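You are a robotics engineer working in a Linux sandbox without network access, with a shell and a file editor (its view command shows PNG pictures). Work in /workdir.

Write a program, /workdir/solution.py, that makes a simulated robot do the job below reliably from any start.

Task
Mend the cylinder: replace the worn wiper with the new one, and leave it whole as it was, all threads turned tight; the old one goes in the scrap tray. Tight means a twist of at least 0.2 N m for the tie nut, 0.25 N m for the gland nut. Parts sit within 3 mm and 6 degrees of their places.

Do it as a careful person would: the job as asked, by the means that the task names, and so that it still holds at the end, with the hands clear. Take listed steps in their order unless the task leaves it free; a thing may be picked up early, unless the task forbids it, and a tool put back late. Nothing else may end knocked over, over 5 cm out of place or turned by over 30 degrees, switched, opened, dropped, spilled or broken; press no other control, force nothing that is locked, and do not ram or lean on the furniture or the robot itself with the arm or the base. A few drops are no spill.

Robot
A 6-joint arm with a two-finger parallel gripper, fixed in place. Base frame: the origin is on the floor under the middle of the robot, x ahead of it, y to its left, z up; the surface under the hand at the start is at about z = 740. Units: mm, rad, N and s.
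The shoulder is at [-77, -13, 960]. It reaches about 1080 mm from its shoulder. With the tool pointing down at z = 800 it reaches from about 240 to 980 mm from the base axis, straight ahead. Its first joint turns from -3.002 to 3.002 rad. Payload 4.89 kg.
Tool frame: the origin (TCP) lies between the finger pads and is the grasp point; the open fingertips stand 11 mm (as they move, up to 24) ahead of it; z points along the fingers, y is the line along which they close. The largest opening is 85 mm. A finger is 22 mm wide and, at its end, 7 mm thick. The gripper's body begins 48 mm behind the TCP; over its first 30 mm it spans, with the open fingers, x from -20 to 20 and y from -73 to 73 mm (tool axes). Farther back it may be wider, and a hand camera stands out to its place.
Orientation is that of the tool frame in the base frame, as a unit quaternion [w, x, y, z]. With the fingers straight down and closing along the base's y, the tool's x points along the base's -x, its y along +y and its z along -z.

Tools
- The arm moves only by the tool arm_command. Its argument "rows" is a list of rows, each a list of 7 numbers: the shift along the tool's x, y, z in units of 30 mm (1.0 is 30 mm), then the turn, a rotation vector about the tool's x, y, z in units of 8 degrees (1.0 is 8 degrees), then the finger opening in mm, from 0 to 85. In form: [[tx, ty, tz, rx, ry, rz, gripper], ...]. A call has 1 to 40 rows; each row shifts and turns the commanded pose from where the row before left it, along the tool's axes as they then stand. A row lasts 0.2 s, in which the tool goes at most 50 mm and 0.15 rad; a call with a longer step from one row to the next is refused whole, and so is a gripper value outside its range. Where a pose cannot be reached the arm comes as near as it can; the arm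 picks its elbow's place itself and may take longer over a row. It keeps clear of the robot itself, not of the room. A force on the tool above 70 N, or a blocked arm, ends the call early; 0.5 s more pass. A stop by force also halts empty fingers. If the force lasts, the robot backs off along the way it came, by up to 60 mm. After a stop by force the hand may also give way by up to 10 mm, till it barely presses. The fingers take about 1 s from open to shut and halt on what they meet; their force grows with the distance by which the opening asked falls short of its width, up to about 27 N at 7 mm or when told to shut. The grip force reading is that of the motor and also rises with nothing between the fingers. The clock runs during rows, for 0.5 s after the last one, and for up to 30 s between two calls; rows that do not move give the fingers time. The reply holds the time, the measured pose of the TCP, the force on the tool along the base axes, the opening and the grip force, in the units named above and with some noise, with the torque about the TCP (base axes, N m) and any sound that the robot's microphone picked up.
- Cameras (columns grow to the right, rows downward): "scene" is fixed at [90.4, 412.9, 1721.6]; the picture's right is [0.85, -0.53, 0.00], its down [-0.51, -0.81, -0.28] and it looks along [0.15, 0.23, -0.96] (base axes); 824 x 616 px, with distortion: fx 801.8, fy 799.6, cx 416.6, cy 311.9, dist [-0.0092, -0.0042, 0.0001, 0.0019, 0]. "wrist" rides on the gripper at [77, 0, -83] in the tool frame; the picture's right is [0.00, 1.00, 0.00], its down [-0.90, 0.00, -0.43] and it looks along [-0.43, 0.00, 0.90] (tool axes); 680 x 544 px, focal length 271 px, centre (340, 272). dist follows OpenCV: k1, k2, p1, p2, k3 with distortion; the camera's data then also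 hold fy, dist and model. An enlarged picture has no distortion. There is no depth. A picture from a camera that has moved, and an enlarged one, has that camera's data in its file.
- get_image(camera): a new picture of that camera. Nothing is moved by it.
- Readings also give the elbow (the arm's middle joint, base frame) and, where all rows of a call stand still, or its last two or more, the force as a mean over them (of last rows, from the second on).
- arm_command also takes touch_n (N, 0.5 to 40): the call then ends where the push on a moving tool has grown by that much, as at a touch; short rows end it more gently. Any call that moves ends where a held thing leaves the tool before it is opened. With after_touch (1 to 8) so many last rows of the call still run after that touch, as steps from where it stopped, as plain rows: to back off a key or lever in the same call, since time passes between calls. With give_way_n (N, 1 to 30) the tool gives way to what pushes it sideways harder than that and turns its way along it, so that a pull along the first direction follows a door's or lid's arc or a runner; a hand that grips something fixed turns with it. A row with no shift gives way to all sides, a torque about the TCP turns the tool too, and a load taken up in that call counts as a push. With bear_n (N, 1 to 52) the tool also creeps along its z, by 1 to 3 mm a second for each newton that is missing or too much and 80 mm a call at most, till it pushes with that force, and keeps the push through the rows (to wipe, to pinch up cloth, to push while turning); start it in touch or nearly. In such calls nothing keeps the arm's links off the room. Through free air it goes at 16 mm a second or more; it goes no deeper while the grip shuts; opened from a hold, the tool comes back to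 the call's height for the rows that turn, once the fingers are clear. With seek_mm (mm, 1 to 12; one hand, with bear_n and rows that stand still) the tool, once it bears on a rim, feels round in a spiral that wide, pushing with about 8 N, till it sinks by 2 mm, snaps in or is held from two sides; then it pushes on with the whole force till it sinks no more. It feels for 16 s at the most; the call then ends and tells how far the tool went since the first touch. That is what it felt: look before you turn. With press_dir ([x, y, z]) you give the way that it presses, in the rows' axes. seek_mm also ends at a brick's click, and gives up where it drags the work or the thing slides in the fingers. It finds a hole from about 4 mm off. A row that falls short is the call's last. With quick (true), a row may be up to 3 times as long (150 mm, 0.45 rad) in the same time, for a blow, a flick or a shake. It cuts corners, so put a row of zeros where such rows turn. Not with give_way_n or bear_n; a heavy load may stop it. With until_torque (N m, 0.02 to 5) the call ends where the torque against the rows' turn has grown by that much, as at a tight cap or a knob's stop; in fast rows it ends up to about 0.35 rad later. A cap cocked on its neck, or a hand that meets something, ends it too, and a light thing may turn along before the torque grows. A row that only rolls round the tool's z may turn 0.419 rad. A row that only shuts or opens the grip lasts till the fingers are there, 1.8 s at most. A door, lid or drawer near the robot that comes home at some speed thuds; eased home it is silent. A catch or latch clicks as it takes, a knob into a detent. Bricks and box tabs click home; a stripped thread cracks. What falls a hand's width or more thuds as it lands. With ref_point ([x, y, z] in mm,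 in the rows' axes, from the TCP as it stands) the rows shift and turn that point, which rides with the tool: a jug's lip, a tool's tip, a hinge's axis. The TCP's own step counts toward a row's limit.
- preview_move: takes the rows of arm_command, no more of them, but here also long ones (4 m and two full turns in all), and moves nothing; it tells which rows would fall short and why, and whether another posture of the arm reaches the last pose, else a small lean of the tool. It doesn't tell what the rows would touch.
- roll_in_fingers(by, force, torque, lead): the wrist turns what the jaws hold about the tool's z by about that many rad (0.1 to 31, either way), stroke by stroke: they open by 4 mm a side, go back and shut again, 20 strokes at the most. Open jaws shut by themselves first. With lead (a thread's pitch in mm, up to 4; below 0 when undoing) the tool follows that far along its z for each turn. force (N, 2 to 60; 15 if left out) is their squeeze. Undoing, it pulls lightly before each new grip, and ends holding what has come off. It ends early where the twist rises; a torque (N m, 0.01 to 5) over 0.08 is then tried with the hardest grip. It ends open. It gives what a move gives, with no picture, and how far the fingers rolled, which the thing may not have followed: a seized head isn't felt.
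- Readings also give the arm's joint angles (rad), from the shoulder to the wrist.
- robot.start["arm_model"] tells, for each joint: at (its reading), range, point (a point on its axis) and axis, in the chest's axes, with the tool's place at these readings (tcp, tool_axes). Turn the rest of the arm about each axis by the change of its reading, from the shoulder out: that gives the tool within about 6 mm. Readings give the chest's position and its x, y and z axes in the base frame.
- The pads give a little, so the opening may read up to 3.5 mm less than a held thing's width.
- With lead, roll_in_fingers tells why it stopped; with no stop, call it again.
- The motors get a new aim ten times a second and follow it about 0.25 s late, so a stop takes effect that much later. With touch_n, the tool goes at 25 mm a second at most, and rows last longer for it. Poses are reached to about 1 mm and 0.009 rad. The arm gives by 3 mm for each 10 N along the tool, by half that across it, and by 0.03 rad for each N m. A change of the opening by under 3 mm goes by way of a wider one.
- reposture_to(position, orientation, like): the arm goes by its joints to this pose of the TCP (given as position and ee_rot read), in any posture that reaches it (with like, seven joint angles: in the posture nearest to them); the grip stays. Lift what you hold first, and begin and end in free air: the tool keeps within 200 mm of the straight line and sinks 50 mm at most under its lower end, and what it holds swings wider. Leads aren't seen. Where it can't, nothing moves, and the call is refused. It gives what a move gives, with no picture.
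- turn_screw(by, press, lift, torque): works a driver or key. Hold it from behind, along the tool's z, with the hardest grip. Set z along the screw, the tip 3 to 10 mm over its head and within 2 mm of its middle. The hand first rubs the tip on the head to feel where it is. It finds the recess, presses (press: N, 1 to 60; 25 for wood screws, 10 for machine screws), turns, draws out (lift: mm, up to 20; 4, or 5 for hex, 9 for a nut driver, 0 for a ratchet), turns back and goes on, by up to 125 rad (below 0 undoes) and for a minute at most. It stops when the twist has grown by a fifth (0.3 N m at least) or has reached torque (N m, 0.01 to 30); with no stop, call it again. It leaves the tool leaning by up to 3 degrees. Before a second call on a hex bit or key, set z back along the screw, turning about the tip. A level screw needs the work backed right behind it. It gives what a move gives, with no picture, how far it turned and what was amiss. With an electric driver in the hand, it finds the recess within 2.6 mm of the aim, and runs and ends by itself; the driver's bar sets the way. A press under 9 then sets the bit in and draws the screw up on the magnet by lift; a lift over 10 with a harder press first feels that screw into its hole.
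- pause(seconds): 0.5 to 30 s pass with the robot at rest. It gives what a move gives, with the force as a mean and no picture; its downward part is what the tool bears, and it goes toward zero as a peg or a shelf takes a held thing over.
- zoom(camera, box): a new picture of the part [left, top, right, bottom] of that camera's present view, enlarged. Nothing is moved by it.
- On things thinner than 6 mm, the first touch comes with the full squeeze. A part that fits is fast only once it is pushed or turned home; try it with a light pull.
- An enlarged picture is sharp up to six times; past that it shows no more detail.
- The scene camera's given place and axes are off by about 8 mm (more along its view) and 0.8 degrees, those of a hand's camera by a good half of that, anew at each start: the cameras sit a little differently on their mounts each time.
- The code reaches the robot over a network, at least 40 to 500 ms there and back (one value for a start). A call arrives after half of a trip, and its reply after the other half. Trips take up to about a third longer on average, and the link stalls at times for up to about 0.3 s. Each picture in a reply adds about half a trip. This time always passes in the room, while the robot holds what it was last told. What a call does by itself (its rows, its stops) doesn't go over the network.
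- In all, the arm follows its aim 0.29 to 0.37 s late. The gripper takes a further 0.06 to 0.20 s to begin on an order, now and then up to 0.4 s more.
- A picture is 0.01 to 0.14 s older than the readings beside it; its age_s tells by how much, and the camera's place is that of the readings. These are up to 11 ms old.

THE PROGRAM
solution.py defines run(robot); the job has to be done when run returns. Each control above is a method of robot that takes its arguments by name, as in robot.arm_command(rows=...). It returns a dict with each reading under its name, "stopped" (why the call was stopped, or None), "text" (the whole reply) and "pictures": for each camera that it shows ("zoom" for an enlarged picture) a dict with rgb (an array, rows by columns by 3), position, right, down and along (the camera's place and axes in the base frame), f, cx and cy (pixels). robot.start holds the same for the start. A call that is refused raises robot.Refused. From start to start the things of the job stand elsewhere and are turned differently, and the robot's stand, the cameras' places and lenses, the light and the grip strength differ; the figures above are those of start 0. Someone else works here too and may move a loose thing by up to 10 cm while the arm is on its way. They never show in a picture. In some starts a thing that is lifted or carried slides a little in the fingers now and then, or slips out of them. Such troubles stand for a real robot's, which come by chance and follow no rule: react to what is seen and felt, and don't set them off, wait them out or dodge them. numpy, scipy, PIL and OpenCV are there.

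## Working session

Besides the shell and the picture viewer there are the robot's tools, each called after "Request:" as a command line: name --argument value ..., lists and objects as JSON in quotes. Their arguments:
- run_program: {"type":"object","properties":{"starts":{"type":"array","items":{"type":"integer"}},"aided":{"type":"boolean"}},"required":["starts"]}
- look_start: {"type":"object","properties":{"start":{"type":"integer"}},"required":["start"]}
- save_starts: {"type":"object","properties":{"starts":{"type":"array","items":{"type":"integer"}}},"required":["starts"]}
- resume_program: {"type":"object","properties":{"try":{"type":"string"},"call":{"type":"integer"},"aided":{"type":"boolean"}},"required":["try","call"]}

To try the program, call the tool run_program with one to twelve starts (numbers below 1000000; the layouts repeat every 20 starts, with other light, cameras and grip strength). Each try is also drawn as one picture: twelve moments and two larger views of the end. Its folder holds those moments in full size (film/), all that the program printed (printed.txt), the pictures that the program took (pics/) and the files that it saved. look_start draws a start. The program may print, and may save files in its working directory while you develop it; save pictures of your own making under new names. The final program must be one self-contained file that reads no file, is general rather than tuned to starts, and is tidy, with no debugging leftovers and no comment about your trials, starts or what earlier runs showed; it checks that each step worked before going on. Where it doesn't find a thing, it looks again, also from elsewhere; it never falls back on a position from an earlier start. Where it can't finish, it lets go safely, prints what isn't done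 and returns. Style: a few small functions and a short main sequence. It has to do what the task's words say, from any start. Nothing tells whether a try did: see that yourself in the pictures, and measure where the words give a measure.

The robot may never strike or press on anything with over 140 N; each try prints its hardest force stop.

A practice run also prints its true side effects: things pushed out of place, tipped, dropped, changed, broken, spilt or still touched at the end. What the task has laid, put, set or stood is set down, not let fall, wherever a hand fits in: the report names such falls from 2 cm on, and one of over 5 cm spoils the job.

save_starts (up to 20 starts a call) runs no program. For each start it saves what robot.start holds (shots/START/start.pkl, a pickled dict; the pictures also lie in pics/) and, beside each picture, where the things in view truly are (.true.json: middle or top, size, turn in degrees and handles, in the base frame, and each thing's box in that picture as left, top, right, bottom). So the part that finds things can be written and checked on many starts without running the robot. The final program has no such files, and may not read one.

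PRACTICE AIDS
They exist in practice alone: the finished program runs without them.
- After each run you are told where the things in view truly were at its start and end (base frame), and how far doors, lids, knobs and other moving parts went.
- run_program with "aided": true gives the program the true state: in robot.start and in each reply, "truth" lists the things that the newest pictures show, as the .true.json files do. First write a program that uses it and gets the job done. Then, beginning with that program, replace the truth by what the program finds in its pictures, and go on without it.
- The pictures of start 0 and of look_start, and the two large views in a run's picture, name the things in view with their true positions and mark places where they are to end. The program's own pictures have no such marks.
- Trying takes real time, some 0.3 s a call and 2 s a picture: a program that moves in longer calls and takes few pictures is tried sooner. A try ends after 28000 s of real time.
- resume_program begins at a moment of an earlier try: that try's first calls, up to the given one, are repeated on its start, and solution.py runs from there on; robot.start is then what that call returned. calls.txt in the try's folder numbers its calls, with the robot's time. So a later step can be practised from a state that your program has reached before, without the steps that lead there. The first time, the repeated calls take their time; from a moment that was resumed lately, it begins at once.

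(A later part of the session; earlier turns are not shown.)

```bash
cd /workdir && wc -l dev/core.py && cat dev/core.py | sed -n 1,380p
```

```text
708 dev/core.py
"""Replaces the worn wiper of the clamp cylinder and leaves every thread tight.

Places are in mm, in the cylinder's frame once that is found: the origin is its foot on the table,
y points away from the robot and z up. A "turn" is the hand's roll, clockwise seen from above.
"""
from collections import namedtuple
from contextlib import suppress
from itertools import chain, product

import cv2
import numpy as np
from numpy.linalg import inv, norm
from scipy.optimize import least_squares
from scipy.spatial.transform import Rotation

X, Y, UP = np.eye(3)
FLAT = X + Y
TABLE = 740.0       # in the base frame
ROD_TOP = 157.0
TRAVEL = 215.0      # with the tool at this height, a held part clears the cylinder
PITCH = 1.5         # of the gland nut's thread
STROKE = 2.35       # the wrist turns this far to either side of its middle
TRIES = 8
STEEL = np.array([1.06, 1, 0.88])   # the colour that pictures are balanced to give to steel

# hole: radius of the small hole, if only one face has it; seat: height of the middle when fitted;
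# grip: height of the tool over the middle when holding it
Part = namedtuple("Part", "name shade radius height hole seat grip")
PAD = Part("clamp pad", "orange", 15.0, 15.2, 6.0, 155.6, 18.6)
GLAND = Part("gland nut", "grey", 22.5, 32.0, 10.0, 119.0, 21.0)
WORN = Part("worn wiper", "brown", 14.5, 11.0, None, 124.5, 20.5)
NEW = Part("new wiper", "green", 14.5, 11.0, None, 124.5, 20.5)
TIE = Part("tie nut", "grey", 13.0, 15.0, 4.5, 104.5, 19.5)
TIE_SPOTS = np.array([[39.0, -39, 0], [39, 39, 0], [-39, 39, 0], [-39, -39, 0]])

# The cylinder as blocks (x, y, half length, half width, added radius, height): plate, head, the rest.
CYLINDER = [(0, 0, 95, 58, 0, 10), (0, 0, 51, 51, 0, 97), (0, 0, 0, 0, 18, 131), (0, 0, 0, 0, 9, ROD_TOP),
            (0, 0, 76, 0, 12, 44), (38, 0, 38, 0, 12, 115),
            *[(x, y, 0, 0, 13, 112) for x, y, _ in TIE_SPOTS],
            *[(x, y, 0, 0, 9, 18) for x in (-81, 81) for y in (-44, 44)]]

# How much a pixel looks like each material; a step of 1 is a clear edge.
SHADES = {
    "steel": lambda r, g, b: 4 * np.log(b),
    "light": lambda r, g, b: 6 * np.log(r + g + b),
    "grey": lambda r, g, b: 8 * np.log(np.maximum(b / r, 0.55)),
    "green": lambda r, g, b: np.clip(8 * (g - r) / (g + r), 0, 2),
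    "orange": lambda r, g, b: np.clip(np.minimum(8 * (r - g) / (r + g) - 1, 16 * (g - b) / r - 1), 0, 2),
    "red": lambda r, g, b: np.minimum(8 * (r - g) / (r + g) - 1, 3.8 - 16 * (g - b) / r),
    "brown": lambda r, g, b: np.clip(np.min([6 - 36 * abs((r - g) / (r + g) - 0.23), 20 * b / g - 8.5,
                                             25 * (g - b) / r - 2.5,
                                             6 * np.log(np.percentile(r, 90) / r) - 1], 0), 0, 3),
    "hue": lambda r, g, b: np.log(np.dstack([r / g, b / g, g ** 0.25])),
}


class Trouble(Exception):
    """A step did not work."""


def unit(vectors):
    return vectors / (norm(vectors, axis=-1, keepdims=True) + 1e-9)


def pose(shift=(0, 0, 0), turn=(0, 0, 0)):
    matrix = np.eye(4)
    matrix[:3, :3], matrix[:3, 3] = Rotation.from_rotvec(turn).as_matrix(), shift
    return matrix


def hand_pose(place, turn, lean=0.0):
    """Fingers down; at turn 0 the camera is on the robot's side. Leaning lifts the camera."""
    return pose(place, (np.pi / 2 - turn) * UP) @ pose(turn=(np.pi + lean) * Y)


def carry(matrix, points):
    return points @ matrix[:3, :3].T + matrix[:3, 3]


def grid(middle, span, step, u=X, v=Y):
    ticks = np.arange(-span, span + step / 2, step)
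    return middle + ticks[None, :, None] * u + ticks[:, None, None] * v


def floor(places):
    """The height of the table, base plate or head under each place."""
    return np.max([top * (abs(places[..., :2]) < half).all(-1) for _, _, *half, _, top in CYLINDER[:2]], 0)


# Seeing

def camera_pose(picture):
    columns = [picture[key] for key in ("right", "down", "along", "position")]
    matrix = np.vstack([np.column_stack(columns), [0, 0, 0, 1]])
    return pose(matrix[:3, 3], Rotation.from_matrix(matrix[:3, :3]).as_rotvec())


class View:
    """A picture, the pose of its camera and the gains that balance its colours."""

    def __init__(self, picture, camera, gains=1.0):
        self.picture, self.camera, self.gains, self.shades = picture, camera, gains, {}

    def project(self, points):
        lens = self.picture
        local = carry(inv(self.camera), points)
        pixels = local[..., :2] / np.maximum(local[..., 2:], 1)
        return pixels * (lens["f"], lens.get("fy", lens["f"])) + (lens["cx"], lens["cy"])

    def sample(self, shade, pixels):
        """The shade at a rows x columns x 2 array of pixels; NaN outside the picture."""
        if shade not in self.shades:
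            rgb = cv2.GaussianBlur(self.picture["rgb"].astype(np.float32), (0, 0), 0.8) + 6
            self.shades[shade] = SHADES[shade](*cv2.split(rgb * np.float32(self.gains))).astype(np.float32)
        pixels = (pixels - 0.5).astype(np.float32)
        return cv2.remap(self.shades[shade], pixels, None, cv2.INTER_LINEAR, borderValue=(np.nan,) * 4)


def edge(view, shade, middles, axis, radius, face, gap, whole=False):
    """How clearly (up to 1) the shade ends at points round a circle, "face" mm from each middle along the
    axis toward the camera; or, if "whole", round the outline of the cylinder that ends in this circle."""
    sight = view.camera[:3, 3] - middles.reshape(-1, 1, 3)
    axis = axis * np.copysign(1, sight @ axis)[..., None]
    side = unit(np.cross(axis, sight))
    angles = np.linspace(0, 2 * np.pi, 48, endpoint=False)[:, None]
    ends = -np.clip(5 * np.cos(angles), -1, 1) if whole else np.ones_like(angles)
    shape = np.hstack([radius * np.cos(angles), radius * np.sin(angles), face * ends])
    rim = view.project(middles.reshape(-1, 1, 3) + shape @ np.hstack([np.cross(side, axis), side, axis]))
    along = unit(np.roll(rim, -1, 1) - np.roll(rim, 1, 1))
    out = along[..., ::-1] * (-1, 1) * gap * view.picture["f"] / norm(sight, axis=-1, keepdims=True)
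    return np.nan_to_num(np.tanh(view.sample(shade, rim - out) - view.sample(shade, rim + out)))


def match(view, part, middles, gap, axis=UP):
    """How well (up to 1) the part shows if its middle is at each of these places."""
    def circle(shade, radius, whole=False):
        return edge(view, shade, middles, axis, radius, part.height / 2, gap, whole).mean(1)

    scores = circle(part.shade, part.radius, whole=True)
    if part.shade == "grey" and abs(axis[2]) > 0.5:     # steel: the bright face shows best
        return np.maximum(scores, (2 * circle("steel", part.radius) - circle("steel", part.hole)) / 3)
    return scores


def locate(view, part, guess, span, u=X, v=Y, axis=UP, resting=False):
    """Searches round "guess" along u and v; gives how well the part fits at best, and its middle."""
    score = 0
    for step in (3.0, 1.2, 0.45, 0.15) if span > 12 else (1.2, 0.45, 0.15):
        middles = grid(guess, span, step, u, v).reshape(-1, 3)
        if resting:
            middles[:, 2] = floor(middles) + part.height / 2 * axis[2] + part.radius * norm(axis[:2])
        scores = match(view, part, middles, max(step, 0.4), axis)
        guess, span = middles[scores.argmax()], 2 * step
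        score = max(score, scores.max()) if step < 2 else 0
    return score, guess


def patches(view, shade, middle, span, least):
    """Corners of the rectangles round a shade's patches on the level plane through "middle"."""
    def outlines(mask):
        return cv2.findContours(mask, cv2.RETR_EXTERNAL, cv2.CHAIN_APPROX_SIMPLE)[0]

    places = grid(middle, span, 2.0)
    mask = (view.sample(shade, view.project(places)) > 1).astype(np.uint8)
    mask = cv2.drawContours(mask, outlines(mask), -1, 1, cv2.FILLED)
    disc = cv2.getStructuringElement(cv2.MORPH_ELLIPSE, (least // 4 * 2 + 1,) * 2)
    found = sorted(outlines(cv2.morphologyEx(mask, cv2.MORPH_OPEN, disc)), key=cv2.contourArea)[::-1]
    return [places[0, 0] + cv2.boxPoints(cv2.minAreaRect(outline)) @ [2 * X, 2 * Y] for outline in found]


def spot_cylinder(view, span):
    """The foot and the turn (to a quarter) of an orange pad amid four nuts, or None."""
    best, found = 0.5, None
    for corners in patches(view, "orange", PAD.seat * UP, span, 14)[:12]:
        score, pad = locate(view, PAD, corners.mean(0), 15)
        feet = grid(pad * FLAT, 6, 1.5).reshape(-1, 3)
        for yaw in np.arange(-np.pi / 4, np.pi / 4, 0.04) if score > 0.4 else ():
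            nuts = carry(pose(TIE.seat * UP, yaw * UP), TIE_SPOTS)
            scores = np.mean([match(view, TIE, feet + nut, 2.0) for nut in nuts], 0)
            if scores.max() > best:
                best, found = scores.max(), pose(feet[scores.argmax()], yaw * UP)
    return found


def spot_tray(view):
    """The corners of the tray's rim, or None."""
    for corners in patches(view, "red", 28 * UP, 450, 34):
        if norm(np.sort(norm(np.diff(corners[:3], axis=0), axis=1)) - (85, 110)) < 18:
            return corners
    return None


def spot_part(view, part, guess, span, enough=0.7):
    """Score, middle and axis of a loose part: standing if that fits well enough, else lying or leaning too."""
    def search(guess, span, axis):
        return *locate(view, part, guess, span, axis=axis, resting=True), axis

    upright = search(guess, span, UP)
    if upright[0] > enough:
        return upright
    level = [np.cos(angle) * X + np.sin(angle) * Y for angle in np.arange(48) * np.pi / 24]
    axes = level[:24] + [unit(UP + slope * axis) for slope in (0.4, 0.8, 1.5) for axis in level[::3]]
    guesses = np.array([upright[1], *(search(guess, span, axis)[1] for axis in level[:24:4])])
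    hits = [search(guess, 12, axis) for guess in np.unique((guesses / 6).round() * 6 * FLAT, axis=0) for axis in axes]
    return max([upright, *hits], key=lambda hit: hit[0] - 0.12 * (0 < hit[2][2] < 1))


def free_spot(view, wanted):
    """A place near the cylinder, on the robot's side, with bare table some "wanted" mm round it."""
    places = grid(-150 * Y, 300, 3.0)
    colours = view.sample("hue", view.project(places))
    usual = np.nanmedian(colours[places[..., 1] < -70], 0)
    bare = (norm(colours - usual, axis=-1) < 0.2).astype(np.uint8)
    room = 3 * cv2.distanceTransform(cv2.medianBlur(bare, 3), cv2.DIST_L2, 5) * (places[..., 1] < -130)
    best = (np.minimum(room, wanted) - 0.05 * norm(places, axis=-1)).argmax()
    note("free", places.reshape(-1, 3)[best], room.flat[best])
    if room.flat[best] < 35:
        raise Trouble("there is no free place on the table")
    return places.reshape(-1, 3)[best]


# Moving

class Arm:
    """The robot's arm, fingers and hand camera, in the frame that "frame" puts in the base frame."""

    def __init__(self, robot):
        self.robot, self.reply, self.frame = robot, robot.start, np.eye(4)
        self.shoulder = np.add(robot.start["chest position"], robot.start["arm_model"]["point"][0])
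        self.lens = robot.start["pictures"]["wrist"]
        self.mount, self.gains = inv(self.tool) @ camera_pose(self.lens), 1.0
        self.opening, self.held, self.tray, self.bumps, self.attempt = 85.0, None, None, [], 0

    @property
    def tool(self):
        turn = Rotation.from_quat(np.roll(self.reply["ee_rot"], -1)).as_rotvec()
        return inv(self.frame) @ pose(self.reply["position"], turn)

    @property
    def place(self):
        return self.tool[:3, 3]

    @property
    def force(self):
        return self.frame[:3, :3].T @ self.reply["force"]

    @property
    def turn(self):
        """Taken within half a round of where the wrist's joint puts it."""
        joint = self.reply["joint angles"][-1]
        return joint + (np.arctan2(self.tool[1, 1], -self.tool[0, 1]) - joint + np.pi) % (2 * np.pi) - np.pi

    @property
    def middle(self):
        """The turn at which the wrist is in the middle of its range."""
        return self.turn - self.reply["joint angles"][-1]

    def reachable(self, place):
        """The place, drawn in as far as the stretched arm needs with the fingers down."""
        away = place - carry(inv(self.frame), self.shoulder)
        reach = np.hypot(np.sqrt(812 ** 2 - (away[2] + 242) ** 2) + 100, 133)
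        return place - away * FLAT * max(0, 1 - reach / norm(away[:2]))

    def send(self, steps, **limit):
        """Makes the steps (shift and turn, in tool axes); tells whether the given limit ended them."""
        rows = np.column_stack([steps / np.repeat([30, np.radians(8)], 3), [self.opening] * len(steps)])
        for first in range(0, len(rows), 40):
            self.reply = self.robot.arm_command(rows=rows[first:first + 40].tolist(), **limit)
            if self.held and not self.holds():
                part, self.held = self.held, None
                raise Trouble(f"the {part.name} left the fingers")
            if self.reply["stopped"]:
                if not limit:
                    raise Trouble(self.reply["stopped"])
                return True
        return False

    def go(self, place, turn=None, lean=0.0, pace=25.0, **limit):
        """A straight move of about "pace" mm a row; without a limit it starts and ends softly."""
        start = np.r_[self.place, self.turn, np.arcsin(self.tool[2, 0])]
        way = np.r_[self.reachable(place), start[3] if turn is None else turn, lean] - start
        shares = np.linspace(0, 1, int(max(norm(way[:3]) / pace, norm(way[3:]) / 0.09)) + 2)[1:]
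        if not limit:
            shares = np.r_[np.sin(shares * np.pi / 2) ** 2, 1]
        poses = [self.tool] + [hand_pose(q[:3], *q[3:]) for q in start + shares[:, None] * way]
        steps = [inv(a) @ b for a, b in zip(poses, poses[1:])]
        return self.send(np.array([[*s[:3, 3], *Rotation.from_matrix(s[:3, :3]).as_rotvec()]
                                   for s in steps]), **limit)

    def settle(self, place, turn, lean=0.0):
        """Goes to a pose and nudges the tool until it is as near as the arm allows."""
        for tolerance in (0.4, 0.5, 0.6, 0.7, 0.8, 1.2):
            self.go(place, turn, lean)
            miss = self.place - place
            if norm(miss[:2]) < tolerance and abs(miss[2]) < 2 * tolerance:
                return

    def rise(self):
        if self.place[2] < TRAVEL - 5:
            self.go(self.place * FLAT + TRAVEL * UP, pace=15)

    def hover(self, place, turn=0.0, height=TRAVEL):
        """Rises, then goes over a place."""
        self.rise()
        self.go(place * FLAT + height * UP, turn)

    def roll(self, angle, lead=0.0, pace=0.4, **limit):
        """Turns about the tool's axis and follows a thread with that lead."""
        count = int(abs(angle) / pace) + 1
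        step = np.array([0, 0, lead / (2 * np.pi), 0, 0, 1]) * angle / count
        return self.send(np.tile(step, (count, 1)), **limit)

    def fingers(self, opening):
        self.opening, self.held = opening, None
        self.send(np.zeros((1, 6)))

    def holds(self):
        return self.reply["grip_width"] > 6 and self.reply["grip_force"] > 10

    def clasp(self, part, loose=True, square=True):
        """Shuts the fingers; a square grip is one across the part's diameter."""
        self.fingers(0)
        if not self.holds() or square and abs(self.reply["grip_width"] - 2 * part.radius) > 4:
            raise Trouble(f"the fingers did not shut on the {part.name}")
        self.held = part if loose else None

    def release(self):
        self.fingers(min(self.reply["grip_width"] + 11, 85))

    def look(self, at=None, half=50.0):
        """The hand camera's view, enlarged to "half" mm round a place if one is given."""
        self.reply = self.robot.pause(seconds=0.5)
        view = View(self.lens, self.tool @ self.mount)
        if at is None:
            return View(self.robot.get_image(camera="wrist")["pictures"]["wrist"], view.camera, self.gains)
        size = np.array(self.lens["rgb"].shape[1::-1])
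        reach = size * min(0.5, self.lens["f"] * half / norm(at - view.camera[:3, 3]) / size[1])
        middle = np.clip(view.project(at), reach, size - reach)
        box = np.r_[middle - reach, middle + reach].round().astype(int).tolist()
        return View(self.robot.zoom(camera="wrist", box=box)["pictures"]["zoom"], view.camera, self.gains)


# Finding things

def find_cylinder(arm):
    """Puts the arm's frame roughly at the cylinder: a hint from the scene camera, else a sweep."""
    picture = arm.robot.start["pictures"]["scene"]
    hint = spot_cylinder(View(picture, pose(-TABLE * UP) @ camera_pose(picture)), 1100)
    bearing = np.arctan2(*arm.robot.start["position"][1::-1])
    sweep = [pose(turn=(bearing + a) * UP) @ pose(720 * X) for a in (0, -0.4, -0.8, -1.2, 0.4, 0.8, 1.2)]
    for x, y in [spot[:2, 3] for spot in ([] if hint is None else [hint]) + sweep]:
        arm.frame = pose((x, y, TABLE), (np.arctan2(y, x) - np.pi / 2) * UP)
        arm.go(arm.place * FLAT + max(arm.place[2], 330) * UP)
        arm.go(330 * UP, 0)
        found = spot_cylinder(arm.look(), 450)
        if found is not None:
            arm.frame = arm.frame @ found
            return
    raise Trouble("the cylinder is not to be seen")


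def measure_cylinder(arm):
    """Fits the cylinder's frame and the camera's mount and colour gains to views of the four tie nuts."""
    find_cylinder(arm)
    views, tools, nuts = [], [], TIE_SPOTS + TIE.seat * UP
    for place, turn, lean in (((0, 0, 260), -1.4, 0), ((0, 0, 200), -1.4, 0), ((-45, -30, 215), 0, -0.35),
                              ((45, 0, 215), 0, 0.3), ((0, 0, 200), 1.5, 0), ((0, 0, 260), 1.5, 0)):
        arm.go(place, turn, lean)
        views.append(arm.look(nuts.mean(0) + TIE.height / 2 * UP, 75))
        tools.append(arm.tool)

    def misfit(fix):
        for view, tool in zip(views, tools):
            view.camera = inv(pose(fix[:3], fix[3] * UP)) @ tool @ arm.mount @ pose(fix[4:7], fix[7:])
        misses = [(view.project(top) - pixel) * 200 / view.picture["f"] for view, top, pixel in seen]
        return np.r_[np.ravel(misses), fix * [0, 0, 0.3, 0, 0.01, 0.01, 0.01, 10, 10, 10]]

    fix, up = np.zeros(10), TIE.height / 2 * UP
    for span in (21, 6, 2.4):
        hits = [(view, nut, *locate(view, TIE, nut, span)) for view in views for nut in nuts]
```

```bash
cd /workdir && cat dev/core.py | sed -n 381,760p
```

```text
        seen = [(view, nut + up, view.project(at + up)) for view, nut, score, at in hits if score > 0.4]
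        fix = least_squares(misfit, fix, loss="soft_l1", f_scale=0.3, x_scale="jac").x
        error = np.abs(misfit(fix)).mean()
    note("calibrate", len(seen), error, fix)
    if len(seen) < 16 or error > 0.6:
        raise Trouble("the tie nuts are not seen well enough to measure the cylinder")
    arm.frame, arm.mount = arm.frame @ pose(fix[:3], fix[3] * UP), arm.mount @ pose(fix[4:7], fix[7:])
    faces = (nuts + up)[:, None] + 9 * np.array([X, Y, -X, -Y])
    red, blue, _ = np.exp(np.nanmedian([view.sample("hue", view.project(faces)) for view in views], (0, 1, 2)))
    arm.gains = STEEL / (red, 1, blue)
    note("gains", arm.gains)


def outlooks(arm):
    """Views of the table from several places in turn."""
    for x, y in ((0, -20), (0, -180), (-190, -20), (190, -20), (0, 100), (-240, -200), (0, -330), (240, -200)):
        arm.hover(x * X + y * Y, height=325)
        yield arm.look()


def find_tray(arm):
    """Notes the corners of the tray's rim, and gives the view from above that shows them."""
    for tray in chain([arm.tray], map(spot_tray, outlooks(arm))):
        if tray is not None:
            arm.hover(tray.mean(0))
            view = arm.look()
            arm.tray = spot_tray(view)
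            if arm.tray is not None:
                return view
    raise Trouble("the scrap tray is not to be seen")


def find_part(arm, part):
    """The middle and the axis of a loose part, and the tray's corners if it is in sight."""
    for wide in outlooks(arm):
        x, y, _ = wide.camera[:3, 3]
        score, middle, axis = spot_part(wide, part, x * X + min(y, -97) * Y, 255)
        note("spot", part.name, score, middle, axis)
        if score > 0.45:
            arm.hover(middle)
            score, middle, axis = spot_part(arm.look(middle, 60), part, middle, 30, enough=0.85)
            note("close", score, middle, axis)
            if score > 0.55:
                return middle, axis, spot_tray(wide)
    raise Trouble(f"the {part.name} is not to be seen")


def on_rod(arm, part):
    """How far over its seat the part is on the rod, or None."""
    arm.hover(0)
    score, middle = locate(arm.look(140 * UP, 45), part, (part.seat + 15) * UP, 21, 0 * Y, UP)
    note("on rod", part.name, score, middle[2] - part.seat)
    return middle[2] - part.seat if score > 0.5 else None


def in_hand(arm, part, standing=True):
    """The middle of the held part, and whether its face toward the camera is the top one."""
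    x, _, z = arm.tool[:3, :3].T
    guess, axis = arm.place + (part.grip if standing else 16) * z, z if standing else x
    view = arm.look(guess, part.radius + 17)
    score, middle = locate(view, part, guess, 12, x, z, axis)
    middle = middle + 2 * unit(view.camera[:3, 3] - middle)     # chamfers make it look that much farther
    note("in hand", part.name, carry(inv(arm.tool), middle), score)
    middle = middle if standing and score > 0.6 else guess
    if part.hole is None:
        return middle, True
    middles = grid(middle, 6, 0.6, x, z)
    rim, flat = (abs(edge(view, "light", middles, axis, radius, part.height / 2, 0.8)).mean(1)
                 for radius in (part.hole, part.hole + 4.5))
    note("hole", max(rim - flat))
    return middle, (max(rim - flat) > 0.52) == (part is GLAND)


def in_tray(arm):
    """Whether the worn wiper is seen inside the tray."""
    view = find_tray(arm)
    score, middle, _ = spot_part(view, WORN, arm.tray.mean(0), 60)
    note("in tray", score, middle, arm.tray.mean(0))
    return score > 0.62 and cv2.pointPolygonTest(np.float32(arm.tray[:, :2]), tuple(middle[:2]), True) > 3


# Handling parts

def hand_balls(opening):
    """The hand as balls (x, y, z, radius) in tool axes."""
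    y = opening / 2
    finger = [(-7, y + 3.5, 19, 4), (0, y + 3.5, 19, 4), (7, y + 3.5, 19, 4), (0, y - 3, 19, 3),
              (8, y + 6, -20, 11), (6, y + 25, -28, 8), (6, y / 2 + 43, -50, 9), (6, 61, -73, 9)]
    return np.array([(a * x, b * y, z, r) for x, y, z, r in finger for a in (-1, 1) for b in (-1, 1)]
                    + [(0, 0, -100, 40), (83, 0, -97, 25)])


def roomy_grip(arm, part, place, tray, axis=UP):
    """The turn and opening that keep the hand clearest of the things round it, and whether that grip is square."""
    rim = [] if tray is None else np.linspace(tray, np.roll(tray, 1, 0), 20).reshape(-1, 3)
    blocks = np.array([*CYLINDER, *arm.bumps, *[(x, y, 0, 0, 2, top) for x, y, top in rim]], float)
    poster = max(110, place[1] + 30)    # it stands behind the cylinder and leans back

    def rate(turn, play):
        tool = hand_pose(place, turn)
        skew = np.arcsin(min(abs(tool[:3, 1] @ axis), 1))
        opening = 2 * part.radius * np.cos(skew) + part.height * np.sin(skew) + play
        hand = hand_balls(opening)
        balls = carry(tool, hand[:, :3])
        aside = norm(np.maximum(abs(balls[:, None, :2] - blocks[:, :2]) - blocks[:, 2:4], 0), axis=-1)
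        gaps = np.maximum(aside - blocks[:, 4], balls[:, 2:] - blocks[:, 5]).min(1)
        gaps = np.minimum(gaps, 0.9 * (poster + balls[:, 2] / 2 - balls[:, 1])) - hand[:, 3]
        cost = np.exp(-gaps / 3).sum() + 0.01 * abs(turn) + skew + 6 * np.sin(2 * skew) + 30 / play
        return cost, turn, opening, skew < 0.1

    return min(rate(*grip) for grip in product(arm.middle + np.arange(-2.9, 2.9, 0.04), (6, 11)))[1:]


def reach_for(arm, place, turn, opening, slack=4.5):
    """Lowers the open fingers to within "slack" of a place; remembers where they meet something on the way."""
    arm.hover(place, turn)
    arm.fingers(opening)
    for goal, pace in ((place + 40 * UP, 10), (place, 4)):
        if arm.go(goal, turn, pace=pace, touch_n=5):
            if arm.place[2] > place[2] + slack:
                tips = carry(arm.tool, hand_balls(opening)[4:6, :3])
                arm.bumps += [(x, y, 0, 0, 5, z) for x, y, z in tips]
                raise Trouble("the hand met something on its way down")
            goal = goal * FLAT + (arm.place[2] + 1) * UP
        arm.settle(goal, turn)


def lower(arm, place, turn, lean=0.0):
    """Lowers the held part to about "place", until it touches, and lets go."""
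    arm.go(place + 25 * UP, turn, lean)
    if not arm.go(place - 14 * UP, turn, lean, pace=2, touch_n=3) or arm.place[2] > place[2] + 14:
        raise Trouble(f"the {arm.held.name} does not come to rest where it should")
    arm.release()


def park(arm, wanted=60, turn=0.0, depth=None):
    """Sets the held part down on free table; "depth" is how far it hangs below the tool."""
    arm.hover(-90 * Y, height=TRAVEL + 15)
    spot = free_spot(arm.look(), wanted)
    arm.hover(spot, turn)
    lower(arm, spot + (depth or arm.held.grip + arm.held.height / 2) * UP, turn)


def tip_over(arm, part, leans):
    """Grips the part under the hand at one lean and sets it down at the other."""
    foot, turn = arm.place * FLAT, arm.turn
    corner = hand_pose(0, turn, leans[0])[:3, :3] @ (-11 * np.sign(leans[0]), 0, 23)
    arm.go(foot + 60 * UP, turn)
    arm.settle(foot + 30 * UP - corner, turn, leans[0])
    arm.go(foot + 3 * UP - corner, turn, leans[0], pace=4, touch_n=4)
    arm.settle(foot + 1.5 * UP - corner, turn, leans[0])
    arm.clasp(part)
    arm.go(arm.place * FLAT + 70 * UP, turn, leans[0])
    lower(arm, foot + 30 * UP, turn, leans[1])


def pick_up(arm, part):
    """Lifts a loose part; one that is not upright is first moved to free table and set upright."""
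    for _ in range(5):
        middle, axis, tray = find_part(arm, part)
        standing = axis[2] == 1
        place = middle + (part.grip if standing else 16) * UP
        turn, opening, square = roomy_grip(arm, part, place, tray, axis)
        square = square and axis[2] in (0, 1)
        reach_for(arm, place, turn, opening, 4.5 if standing else 9)
        arm.clasp(part, square=square)
        depth = arm.place[2] - floor(place)
        arm.rise()
        _, top = in_hand(arm, part, standing)
        if standing and top:
            return
        park(arm, 130, np.pi / 2, depth)
        if square:
            tip_over(arm, part, (-0.61, 0.96) if top else (0.96, -0.61))
    raise Trouble(f"the {part.name} does not stand upright")


def take(arm, part):
    """Takes a part off the rod, or up from wherever it lies."""
    height = on_rod(arm, part)
    if height is None:
        return pick_up(arm, part)
    reach_for(arm, (part.seat + height + part.grip) * UP, 0, 2 * part.radius + 14)
    if part is GLAND:
        unscrew(arm)
    else:
        arm.clasp(part)
    arm.go((ROD_TOP + part.height / 2 + part.grip + 15) * UP, pace=4)


def put_on(arm, part, slack):
    """Lowers the held part over the rod until it is within "slack" of its seat."""
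    arm.hover(0)
    middle, _ = in_hand(arm, part)
    goal = part.seat * UP + arm.place - middle
    arm.settle(goal + (ROD_TOP + part.height / 2 + 4 - part.seat) * UP, 0)
    for _ in range(5):
        arm.go(goal - 5 * UP, 0, pace=1.5, touch_n=10)
        note("put on", arm.place - goal, arm.force)
        if arm.place[2] < goal[2] + slack:
            return arm.release()
        goal += 0.2 * arm.force * FLAT
    raise Trouble(f"the {part.name} does not go onto the rod")


# Threads

def regrip(arm, part, spot, turn):
    arm.fingers(2 * part.radius + 9)
    arm.roll(turn - arm.turn)
    arm.settle(spot + (part.seat + part.grip) * UP, turn)
    arm.clasp(part, loose=False)


def unscrew(arm):
    """Turns the gland nut back, stroke by stroke, until it follows a light pull."""
    for _ in range(12):
        regrip(arm, GLAND, 0, arm.middle + STROKE)
        arm.roll(-2 * STROKE, PITCH)
        height = arm.place[2]
        arm.go(arm.place + 4 * UP)
        if arm.place[2] > height + 2.5:
            return arm.clasp(GLAND)
        arm.go(arm.place - 4 * UP)
    raise Trouble("the gland nut does not come off")


def tighten(arm, part, spot, turn, twist):
    """Turns in small steps until the nut bears well over "twist" N m; grips anew if the fingers slide."""
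    for margin in (1.75, 1.75, 1.5, 1.35):
        regrip(arm, part, spot, turn)
        for _ in range(13):
            arm.roll(0.06)
            if arm.reply["moment"][2] > margin * twist:
                arm.release()
                return True
    return False


def screw_on(arm):
    """Runs the gland nut down its thread and tightens it."""
    for _ in range(14):
        regrip(arm, GLAND, 0, arm.middle - STROKE)
        arm.go(arm.place - UP)
        if arm.roll(2 * STROKE, PITCH, pace=0.2, until_torque=0.25) and tighten(arm, GLAND, 0, 0, 0.25):
            return
    raise Trouble("the gland nut does not get tight")


# The steps; each raises Trouble unless it has worked, and may then be begun again

def remove(arm, part):
    take(arm, part)
    park(arm)


def scrap(arm):
    find_tray(arm)
    if arm.attempt > 2 and in_tray(arm):    # it has slipped into a corner where the fingers don't fit
        return
    take(arm, WORN)
    find_tray(arm)
    place = arm.tray.mean(0) * FLAT + (4 + WORN.height / 2 + WORN.grip) * UP
    turn, _, _ = roomy_grip(arm, WORN, place, arm.tray)
    arm.hover(place, turn)
    lower(arm, place, turn)
    if not in_tray(arm):
        raise Trouble("the worn wiper is not in the tray")


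def tighten_tie_nut(arm, spot):
    turn = np.pi / 4 * np.sign(spot[0] * spot[1]) - 0.33
    reach_for(arm, spot + (TIE.seat + TIE.grip) * UP, turn, 2 * TIE.radius + 14)
    if not tighten(arm, TIE, spot, turn, 0.2):
        raise Trouble("the tie nut does not get tight")


def fit(arm, part):
    take(arm, part)
    put_on(arm, part, 9.5 if part is GLAND else 3.5)
    if part is GLAND:
        screw_on(arm)
    height = on_rod(arm, part)
    if height is None or abs(height) > (4.5 if part is NEW else 2.5):   # a wiper's play looks like height
        raise Trouble(f"the {part.name} is not seated")


def let_go(arm):
    """Sets down what the hand carries, lets go of what is fixed, and rises."""
    if arm.held:
        park(arm)
    elif arm.opening == 0:
        arm.release()
    arm.rise()


def persist(arm, step, *what):
    """Does a step, beginning again after a mishap; tells whether it got done."""
    for arm.attempt in range(TRIES):
        try:
            let_go(arm)
            step(arm, *what)
            return True
        except (Trouble, arm.robot.Refused) as trouble:
            print(f"Mishap: {trouble}.")
    return False


def run(robot):
    arm = Arm(robot)
    steps = [("find the cylinder", measure_cylinder),
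             ("take off the clamp pad", remove, PAD),
             ("take off the gland nut", remove, GLAND),
             ("put the worn wiper in the scrap tray", scrap),
             *[(f"tighten tie nut {number}", tighten_tie_nut, spot) for number, spot in enumerate(TIE_SPOTS, 1)],
             ("fit the new wiper", fit, NEW),
             ("screw on the gland nut", fit, GLAND),
             ("fit the clamp pad", fit, PAD)]
    while steps and persist(arm, *steps[0][1:]):
        steps.pop(0)
    with suppress(Trouble, robot.Refused):
        let_go(arm)
        arm.hover(-60 * Y, height=300)
    print("Not done: " + ", ".join(step[0] for step in steps) + "." if steps else "The cylinder is mended.")


def note(*words):
    pass
```

```bash
cd /workdir && cat dev/hook.py dev/inject.py dev/tl.sh; ls runs | tail -20
```

```text
# ---- development only
import pickle as _pk, traceback as _tb, sys as _sys
np.set_printoptions(precision=2, suppress=True, linewidth=200)
_log = []; _pics = []; _arm = []; _n = [0]
def note(*w):
    _log.append('  # ' + ' '.join('%.2f' % x if isinstance(x, float) else str(x) for x in w))
_init = Arm.__init__
def _i(self, robot):
    _init(self, robot); _arm.append(self)
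Arm.__init__ = _i
class _Proxy:
    def __init__(s, r): s._r = r; s.start = r.start; s.Refused = r.Refused
    def __getattr__(s, name):
        def f(**kw):
            r = getattr(s._r, name)(**kw); _n[0] += 1
            who = [x.name for x in _tb.extract_stack()[:-1] if x.name not in ('send', 'run', '<module>', '<lambda>', '_g', 'go', 'persist', '_run_code', '_run_module_as_main')][-3:]
            a = _arm[-1]
            if 'position' in r:
                old, a.reply = a.reply, r
                heard = [l for l in r['text'].split('\n') if 'heard' in l]
                _log.append('%d %.0f %s p%s t%.2f z%s F%s M%s w%.1f/%.0f %s %s' % (_n[0], r['clock'], '>'.join(who), a.place.round(1), a.turn, (a.tool[:2, 2] * 1000).round().astype(int), a.force.round(1), r['moment'], r['grip_width'], r['grip_force'], (r['stopped'] or '')[:90], heard or ''))
                a.reply = old
            for k, p in r.get('pictures', {}).items():
                q = {x: y for x, y in p.items() if x != 'rgb'}
                _pics.append(dict(n=_n[0], who=[x.name for x in _tb.extract_stack()], kind=k, lens=q, tool=a.tool, mount=a.mount, gains=a.gains, frame=a.frame, truth=r.get('truth')))
                for t in r.get('truth') or []:
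                    if t['name'] in ('wiper', 'worn wiper', 'gland nut', 'clamp pad', 'scrap tray', 'tie nut'):
                        c = carry(inv(a.frame), np.array(t['centre'], float)); key = (t['name'], tuple(np.round(c[:2] / 30)) if t['name'] == 'tie nut' else 0)
                        val = (t['centre'], t['yaw'], t['tilt'])
                        if _seen.get(key) != val:
                            _seen[key] = val; d = carry(inv(a.tool), c)
                            _log.append('  T %s %s yaw %s tilt %s z %s %s' % (t['name'], c.round(1), t['yaw'], t['tilt'], np.array(t['foot_top_z']) - 740, ('tool %s' % d.round(1)) if norm(d) < 45 else ''))
            return r
        return f
_seen = {}
_print = print
def print(*w):
    _print(*w); _log.append('  ! ' + ' '.join(map(str, w)))
_run = run
def run(robot):
    try:
        _run(_Proxy(robot))
    except Exception:
        print(_tb.format_exc().strip().split('\n')[-1], [x.name for x in _tb.extract_tb(_sys.exc_info()[2])][2:])
        _arm[-1].robot.pause(seconds=3); _arm[-1].robot.get_image(camera='wrist'); _arm[-1].robot.get_image(camera='scene')
    finally:
        print('clock', _arm[-1].reply['clock'], 'calls', _n[0])
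        open('log.txt', 'w').write('\n'.join(_log) + '\n'); _pk.dump(_pics, open('pics.pkl', 'wb'))
_go = Arm.go
def _g(self, place, *a, **k):
    r = _go(self, place, *a, **k)
    if not r and norm(self.place - place) > 4: note('miss', (self.place - place).round(1))
    return r
Arm.go = _g


# ---- development only: lets go at random while carrying, to exercise the recovery
_rng = np.random.default_rng(); _left = [3]
_send = Arm.send
def _s(self, steps, **limit):
    far = norm(steps[:, :3], axis=1).sum()
    if self.held and not limit and _left[0] and 4 < len(steps) < 36 and far > 15 and self.place[2] > 100 and _rng.random() < (0.04 + far / 1800) * (0.35 if self.held is PAD else 1.8 if self.held in (WORN, NEW) else 1):
        _left[0] -= 1
        k = int(_rng.integers(1, len(steps) - 1))
        rows = np.column_stack([steps / np.repeat([30, np.radians(8)], 3), [0.0] * len(steps)])[:k + 3]
        rows[k:, 6] = 2 * self.held.radius + 5
        self.reply = self.robot.arm_command(rows=rows.tolist())
        print('DROP', self.held.name, self.place.round())
        steps = np.zeros((1, 6))
    return _send(self, steps, **limit)
Arm.send = _s
#!/bin/bash
# tl.sh run n : tail of the log
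grep -v "T tie" runs/$1/log.txt | tail -$2 | sed 's/_run_code>//; s/stopped in row/STOP/; s/the force on the tool changed.*/touch/' | cut -c1-170
025_start48
025_start49
025_start50
025_start53
025_start56
025_start58
026_start40
026_start43
026_start64
026_start70
026_start73
026_start76
026_start77
026_start79
027_start64
027_start70
027_start76
027_start77
027_start81
027_start92
```

```bash
cd /workdir && ls runs/027_start64; cat runs/027_start64/printed.txt; grep -n "worn\|DROP\|!" runs/027_start64/log.txt | cut -c1-170 | head -70
```

```text
calls.txt
film
film.png
log.txt
pics
pics.pkl
printed.txt
solution.py
DROP gland nut [-158. -133.   62.]
Mishap: the gland nut left the fingers.
DROP worn wiper [ -31. -137.   85.]
Mishap: the worn wiper left the fingers.
The cylinder is mended.
clock 814.5 calls 443
20:  T worn wiper [  1.5   5.  124. ] yaw -45.0 tilt 0 z [119. 130.] 
120:  ! DROP gland nut [-158. -133.   62.]
122:  ! Mishap: the gland nut left the fingers.
163:  # on rod worn wiper 0.7437916 0.15
179:  T worn wiper [ -32.4 -138.7  194. ] yaw -44.0 tilt 0 z [189. 200.] tool [ 0.2  0.3 20.7]
182:  ! DROP worn wiper [ -31. -137.   85.]
184:  ! Mishap: the worn wiper left the fingers.
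189:  T worn wiper [ -33.1 -139.4    9. ] yaw -46.0 tilt 0 z [ 4. 15.] 
192:  # on rod worn wiper 0.19442467 24.45
195:  # spot worn wiper 0.9310282 [ -32.85 -139.9     5.5 ] [0. 0. 1.]
209:  T worn wiper [ -32.4 -138.7  195. ] yaw -46.0 tilt 0 z [189. 200.] tool [ 1.4 -0.1 17.6]
211:  # in hand worn wiper [ 0.88  0.02 19.13] 0.88989276
214:  T worn wiper [ -32.3 -140.1  197. ] yaw -43.0 tilt 0 z [191. 202.] tool [ 1.1 -0.  17.7]
222:  T worn wiper [ -33.8 -140.2    9. ] yaw -43.0 tilt 0 z [ 4. 15.] 
485:  ! The cylinder is mended.
486:  ! clock 814.5 calls 443
```

```bash
cd /workdir && cat runs/027_start77/printed.txt; grep -n "worn\|DROP\|!" runs/027_start77/log.txt | cut -c1-170 | head -70
```

```text
DROP gland nut [ -0. -90. 230.]
Mishap: the gland nut left the fingers.
DROP worn wiper [253. -40. 118.]
Mishap: the worn wiper left the fingers.
The cylinder is mended.
clock 818.7 calls 453
21:  T worn wiper [  2.9   2.2 124. ] yaw 0.0 tilt 0 z [119. 130.] 
126:  ! DROP gland nut [ -0. -90. 230.]
128:  ! Mishap: the gland nut left the fingers.
174:  # on rod worn wiper 0.74761915 0.30
193:  T worn wiper [252.  -38.7 194.9] yaw 0.0 tilt 1 z [189. 201.] tool [-0.7 -0.2 21. ]
196:  ! DROP worn wiper [253. -40. 118.]
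198:  ! Mishap: the worn wiper left the fingers.
203:  T worn wiper [259.  -34.7   8.9] yaw 41.0 tilt 0 z [ 4. 15.] 
207:  # on rod worn wiper 0.12641634 20.25
210:  # spot worn wiper 0.647147 [259.2 -35.4  14.5] [0.99 0.13 0.  ]
223:  T worn wiper [260.  -33.7 193.9] yaw 41.0 tilt 0 z [189. 200.] tool [ 0.5 -0.3 18.6]
225:  # in hand worn wiper [-0.42  0.05 19.11] 0.94228417
228:  T worn wiper [252.  -39.7 196.9] yaw 18.0 tilt 0 z [192. 203.] tool [ 1.1 -0.2 18.8]
236:  T worn wiper [253.  -38.7   8.9] yaw 57.0 tilt 0 z [ 4. 15.] 
494:  ! The cylinder is mended.
495:  ! clock 818.7 calls 453
```

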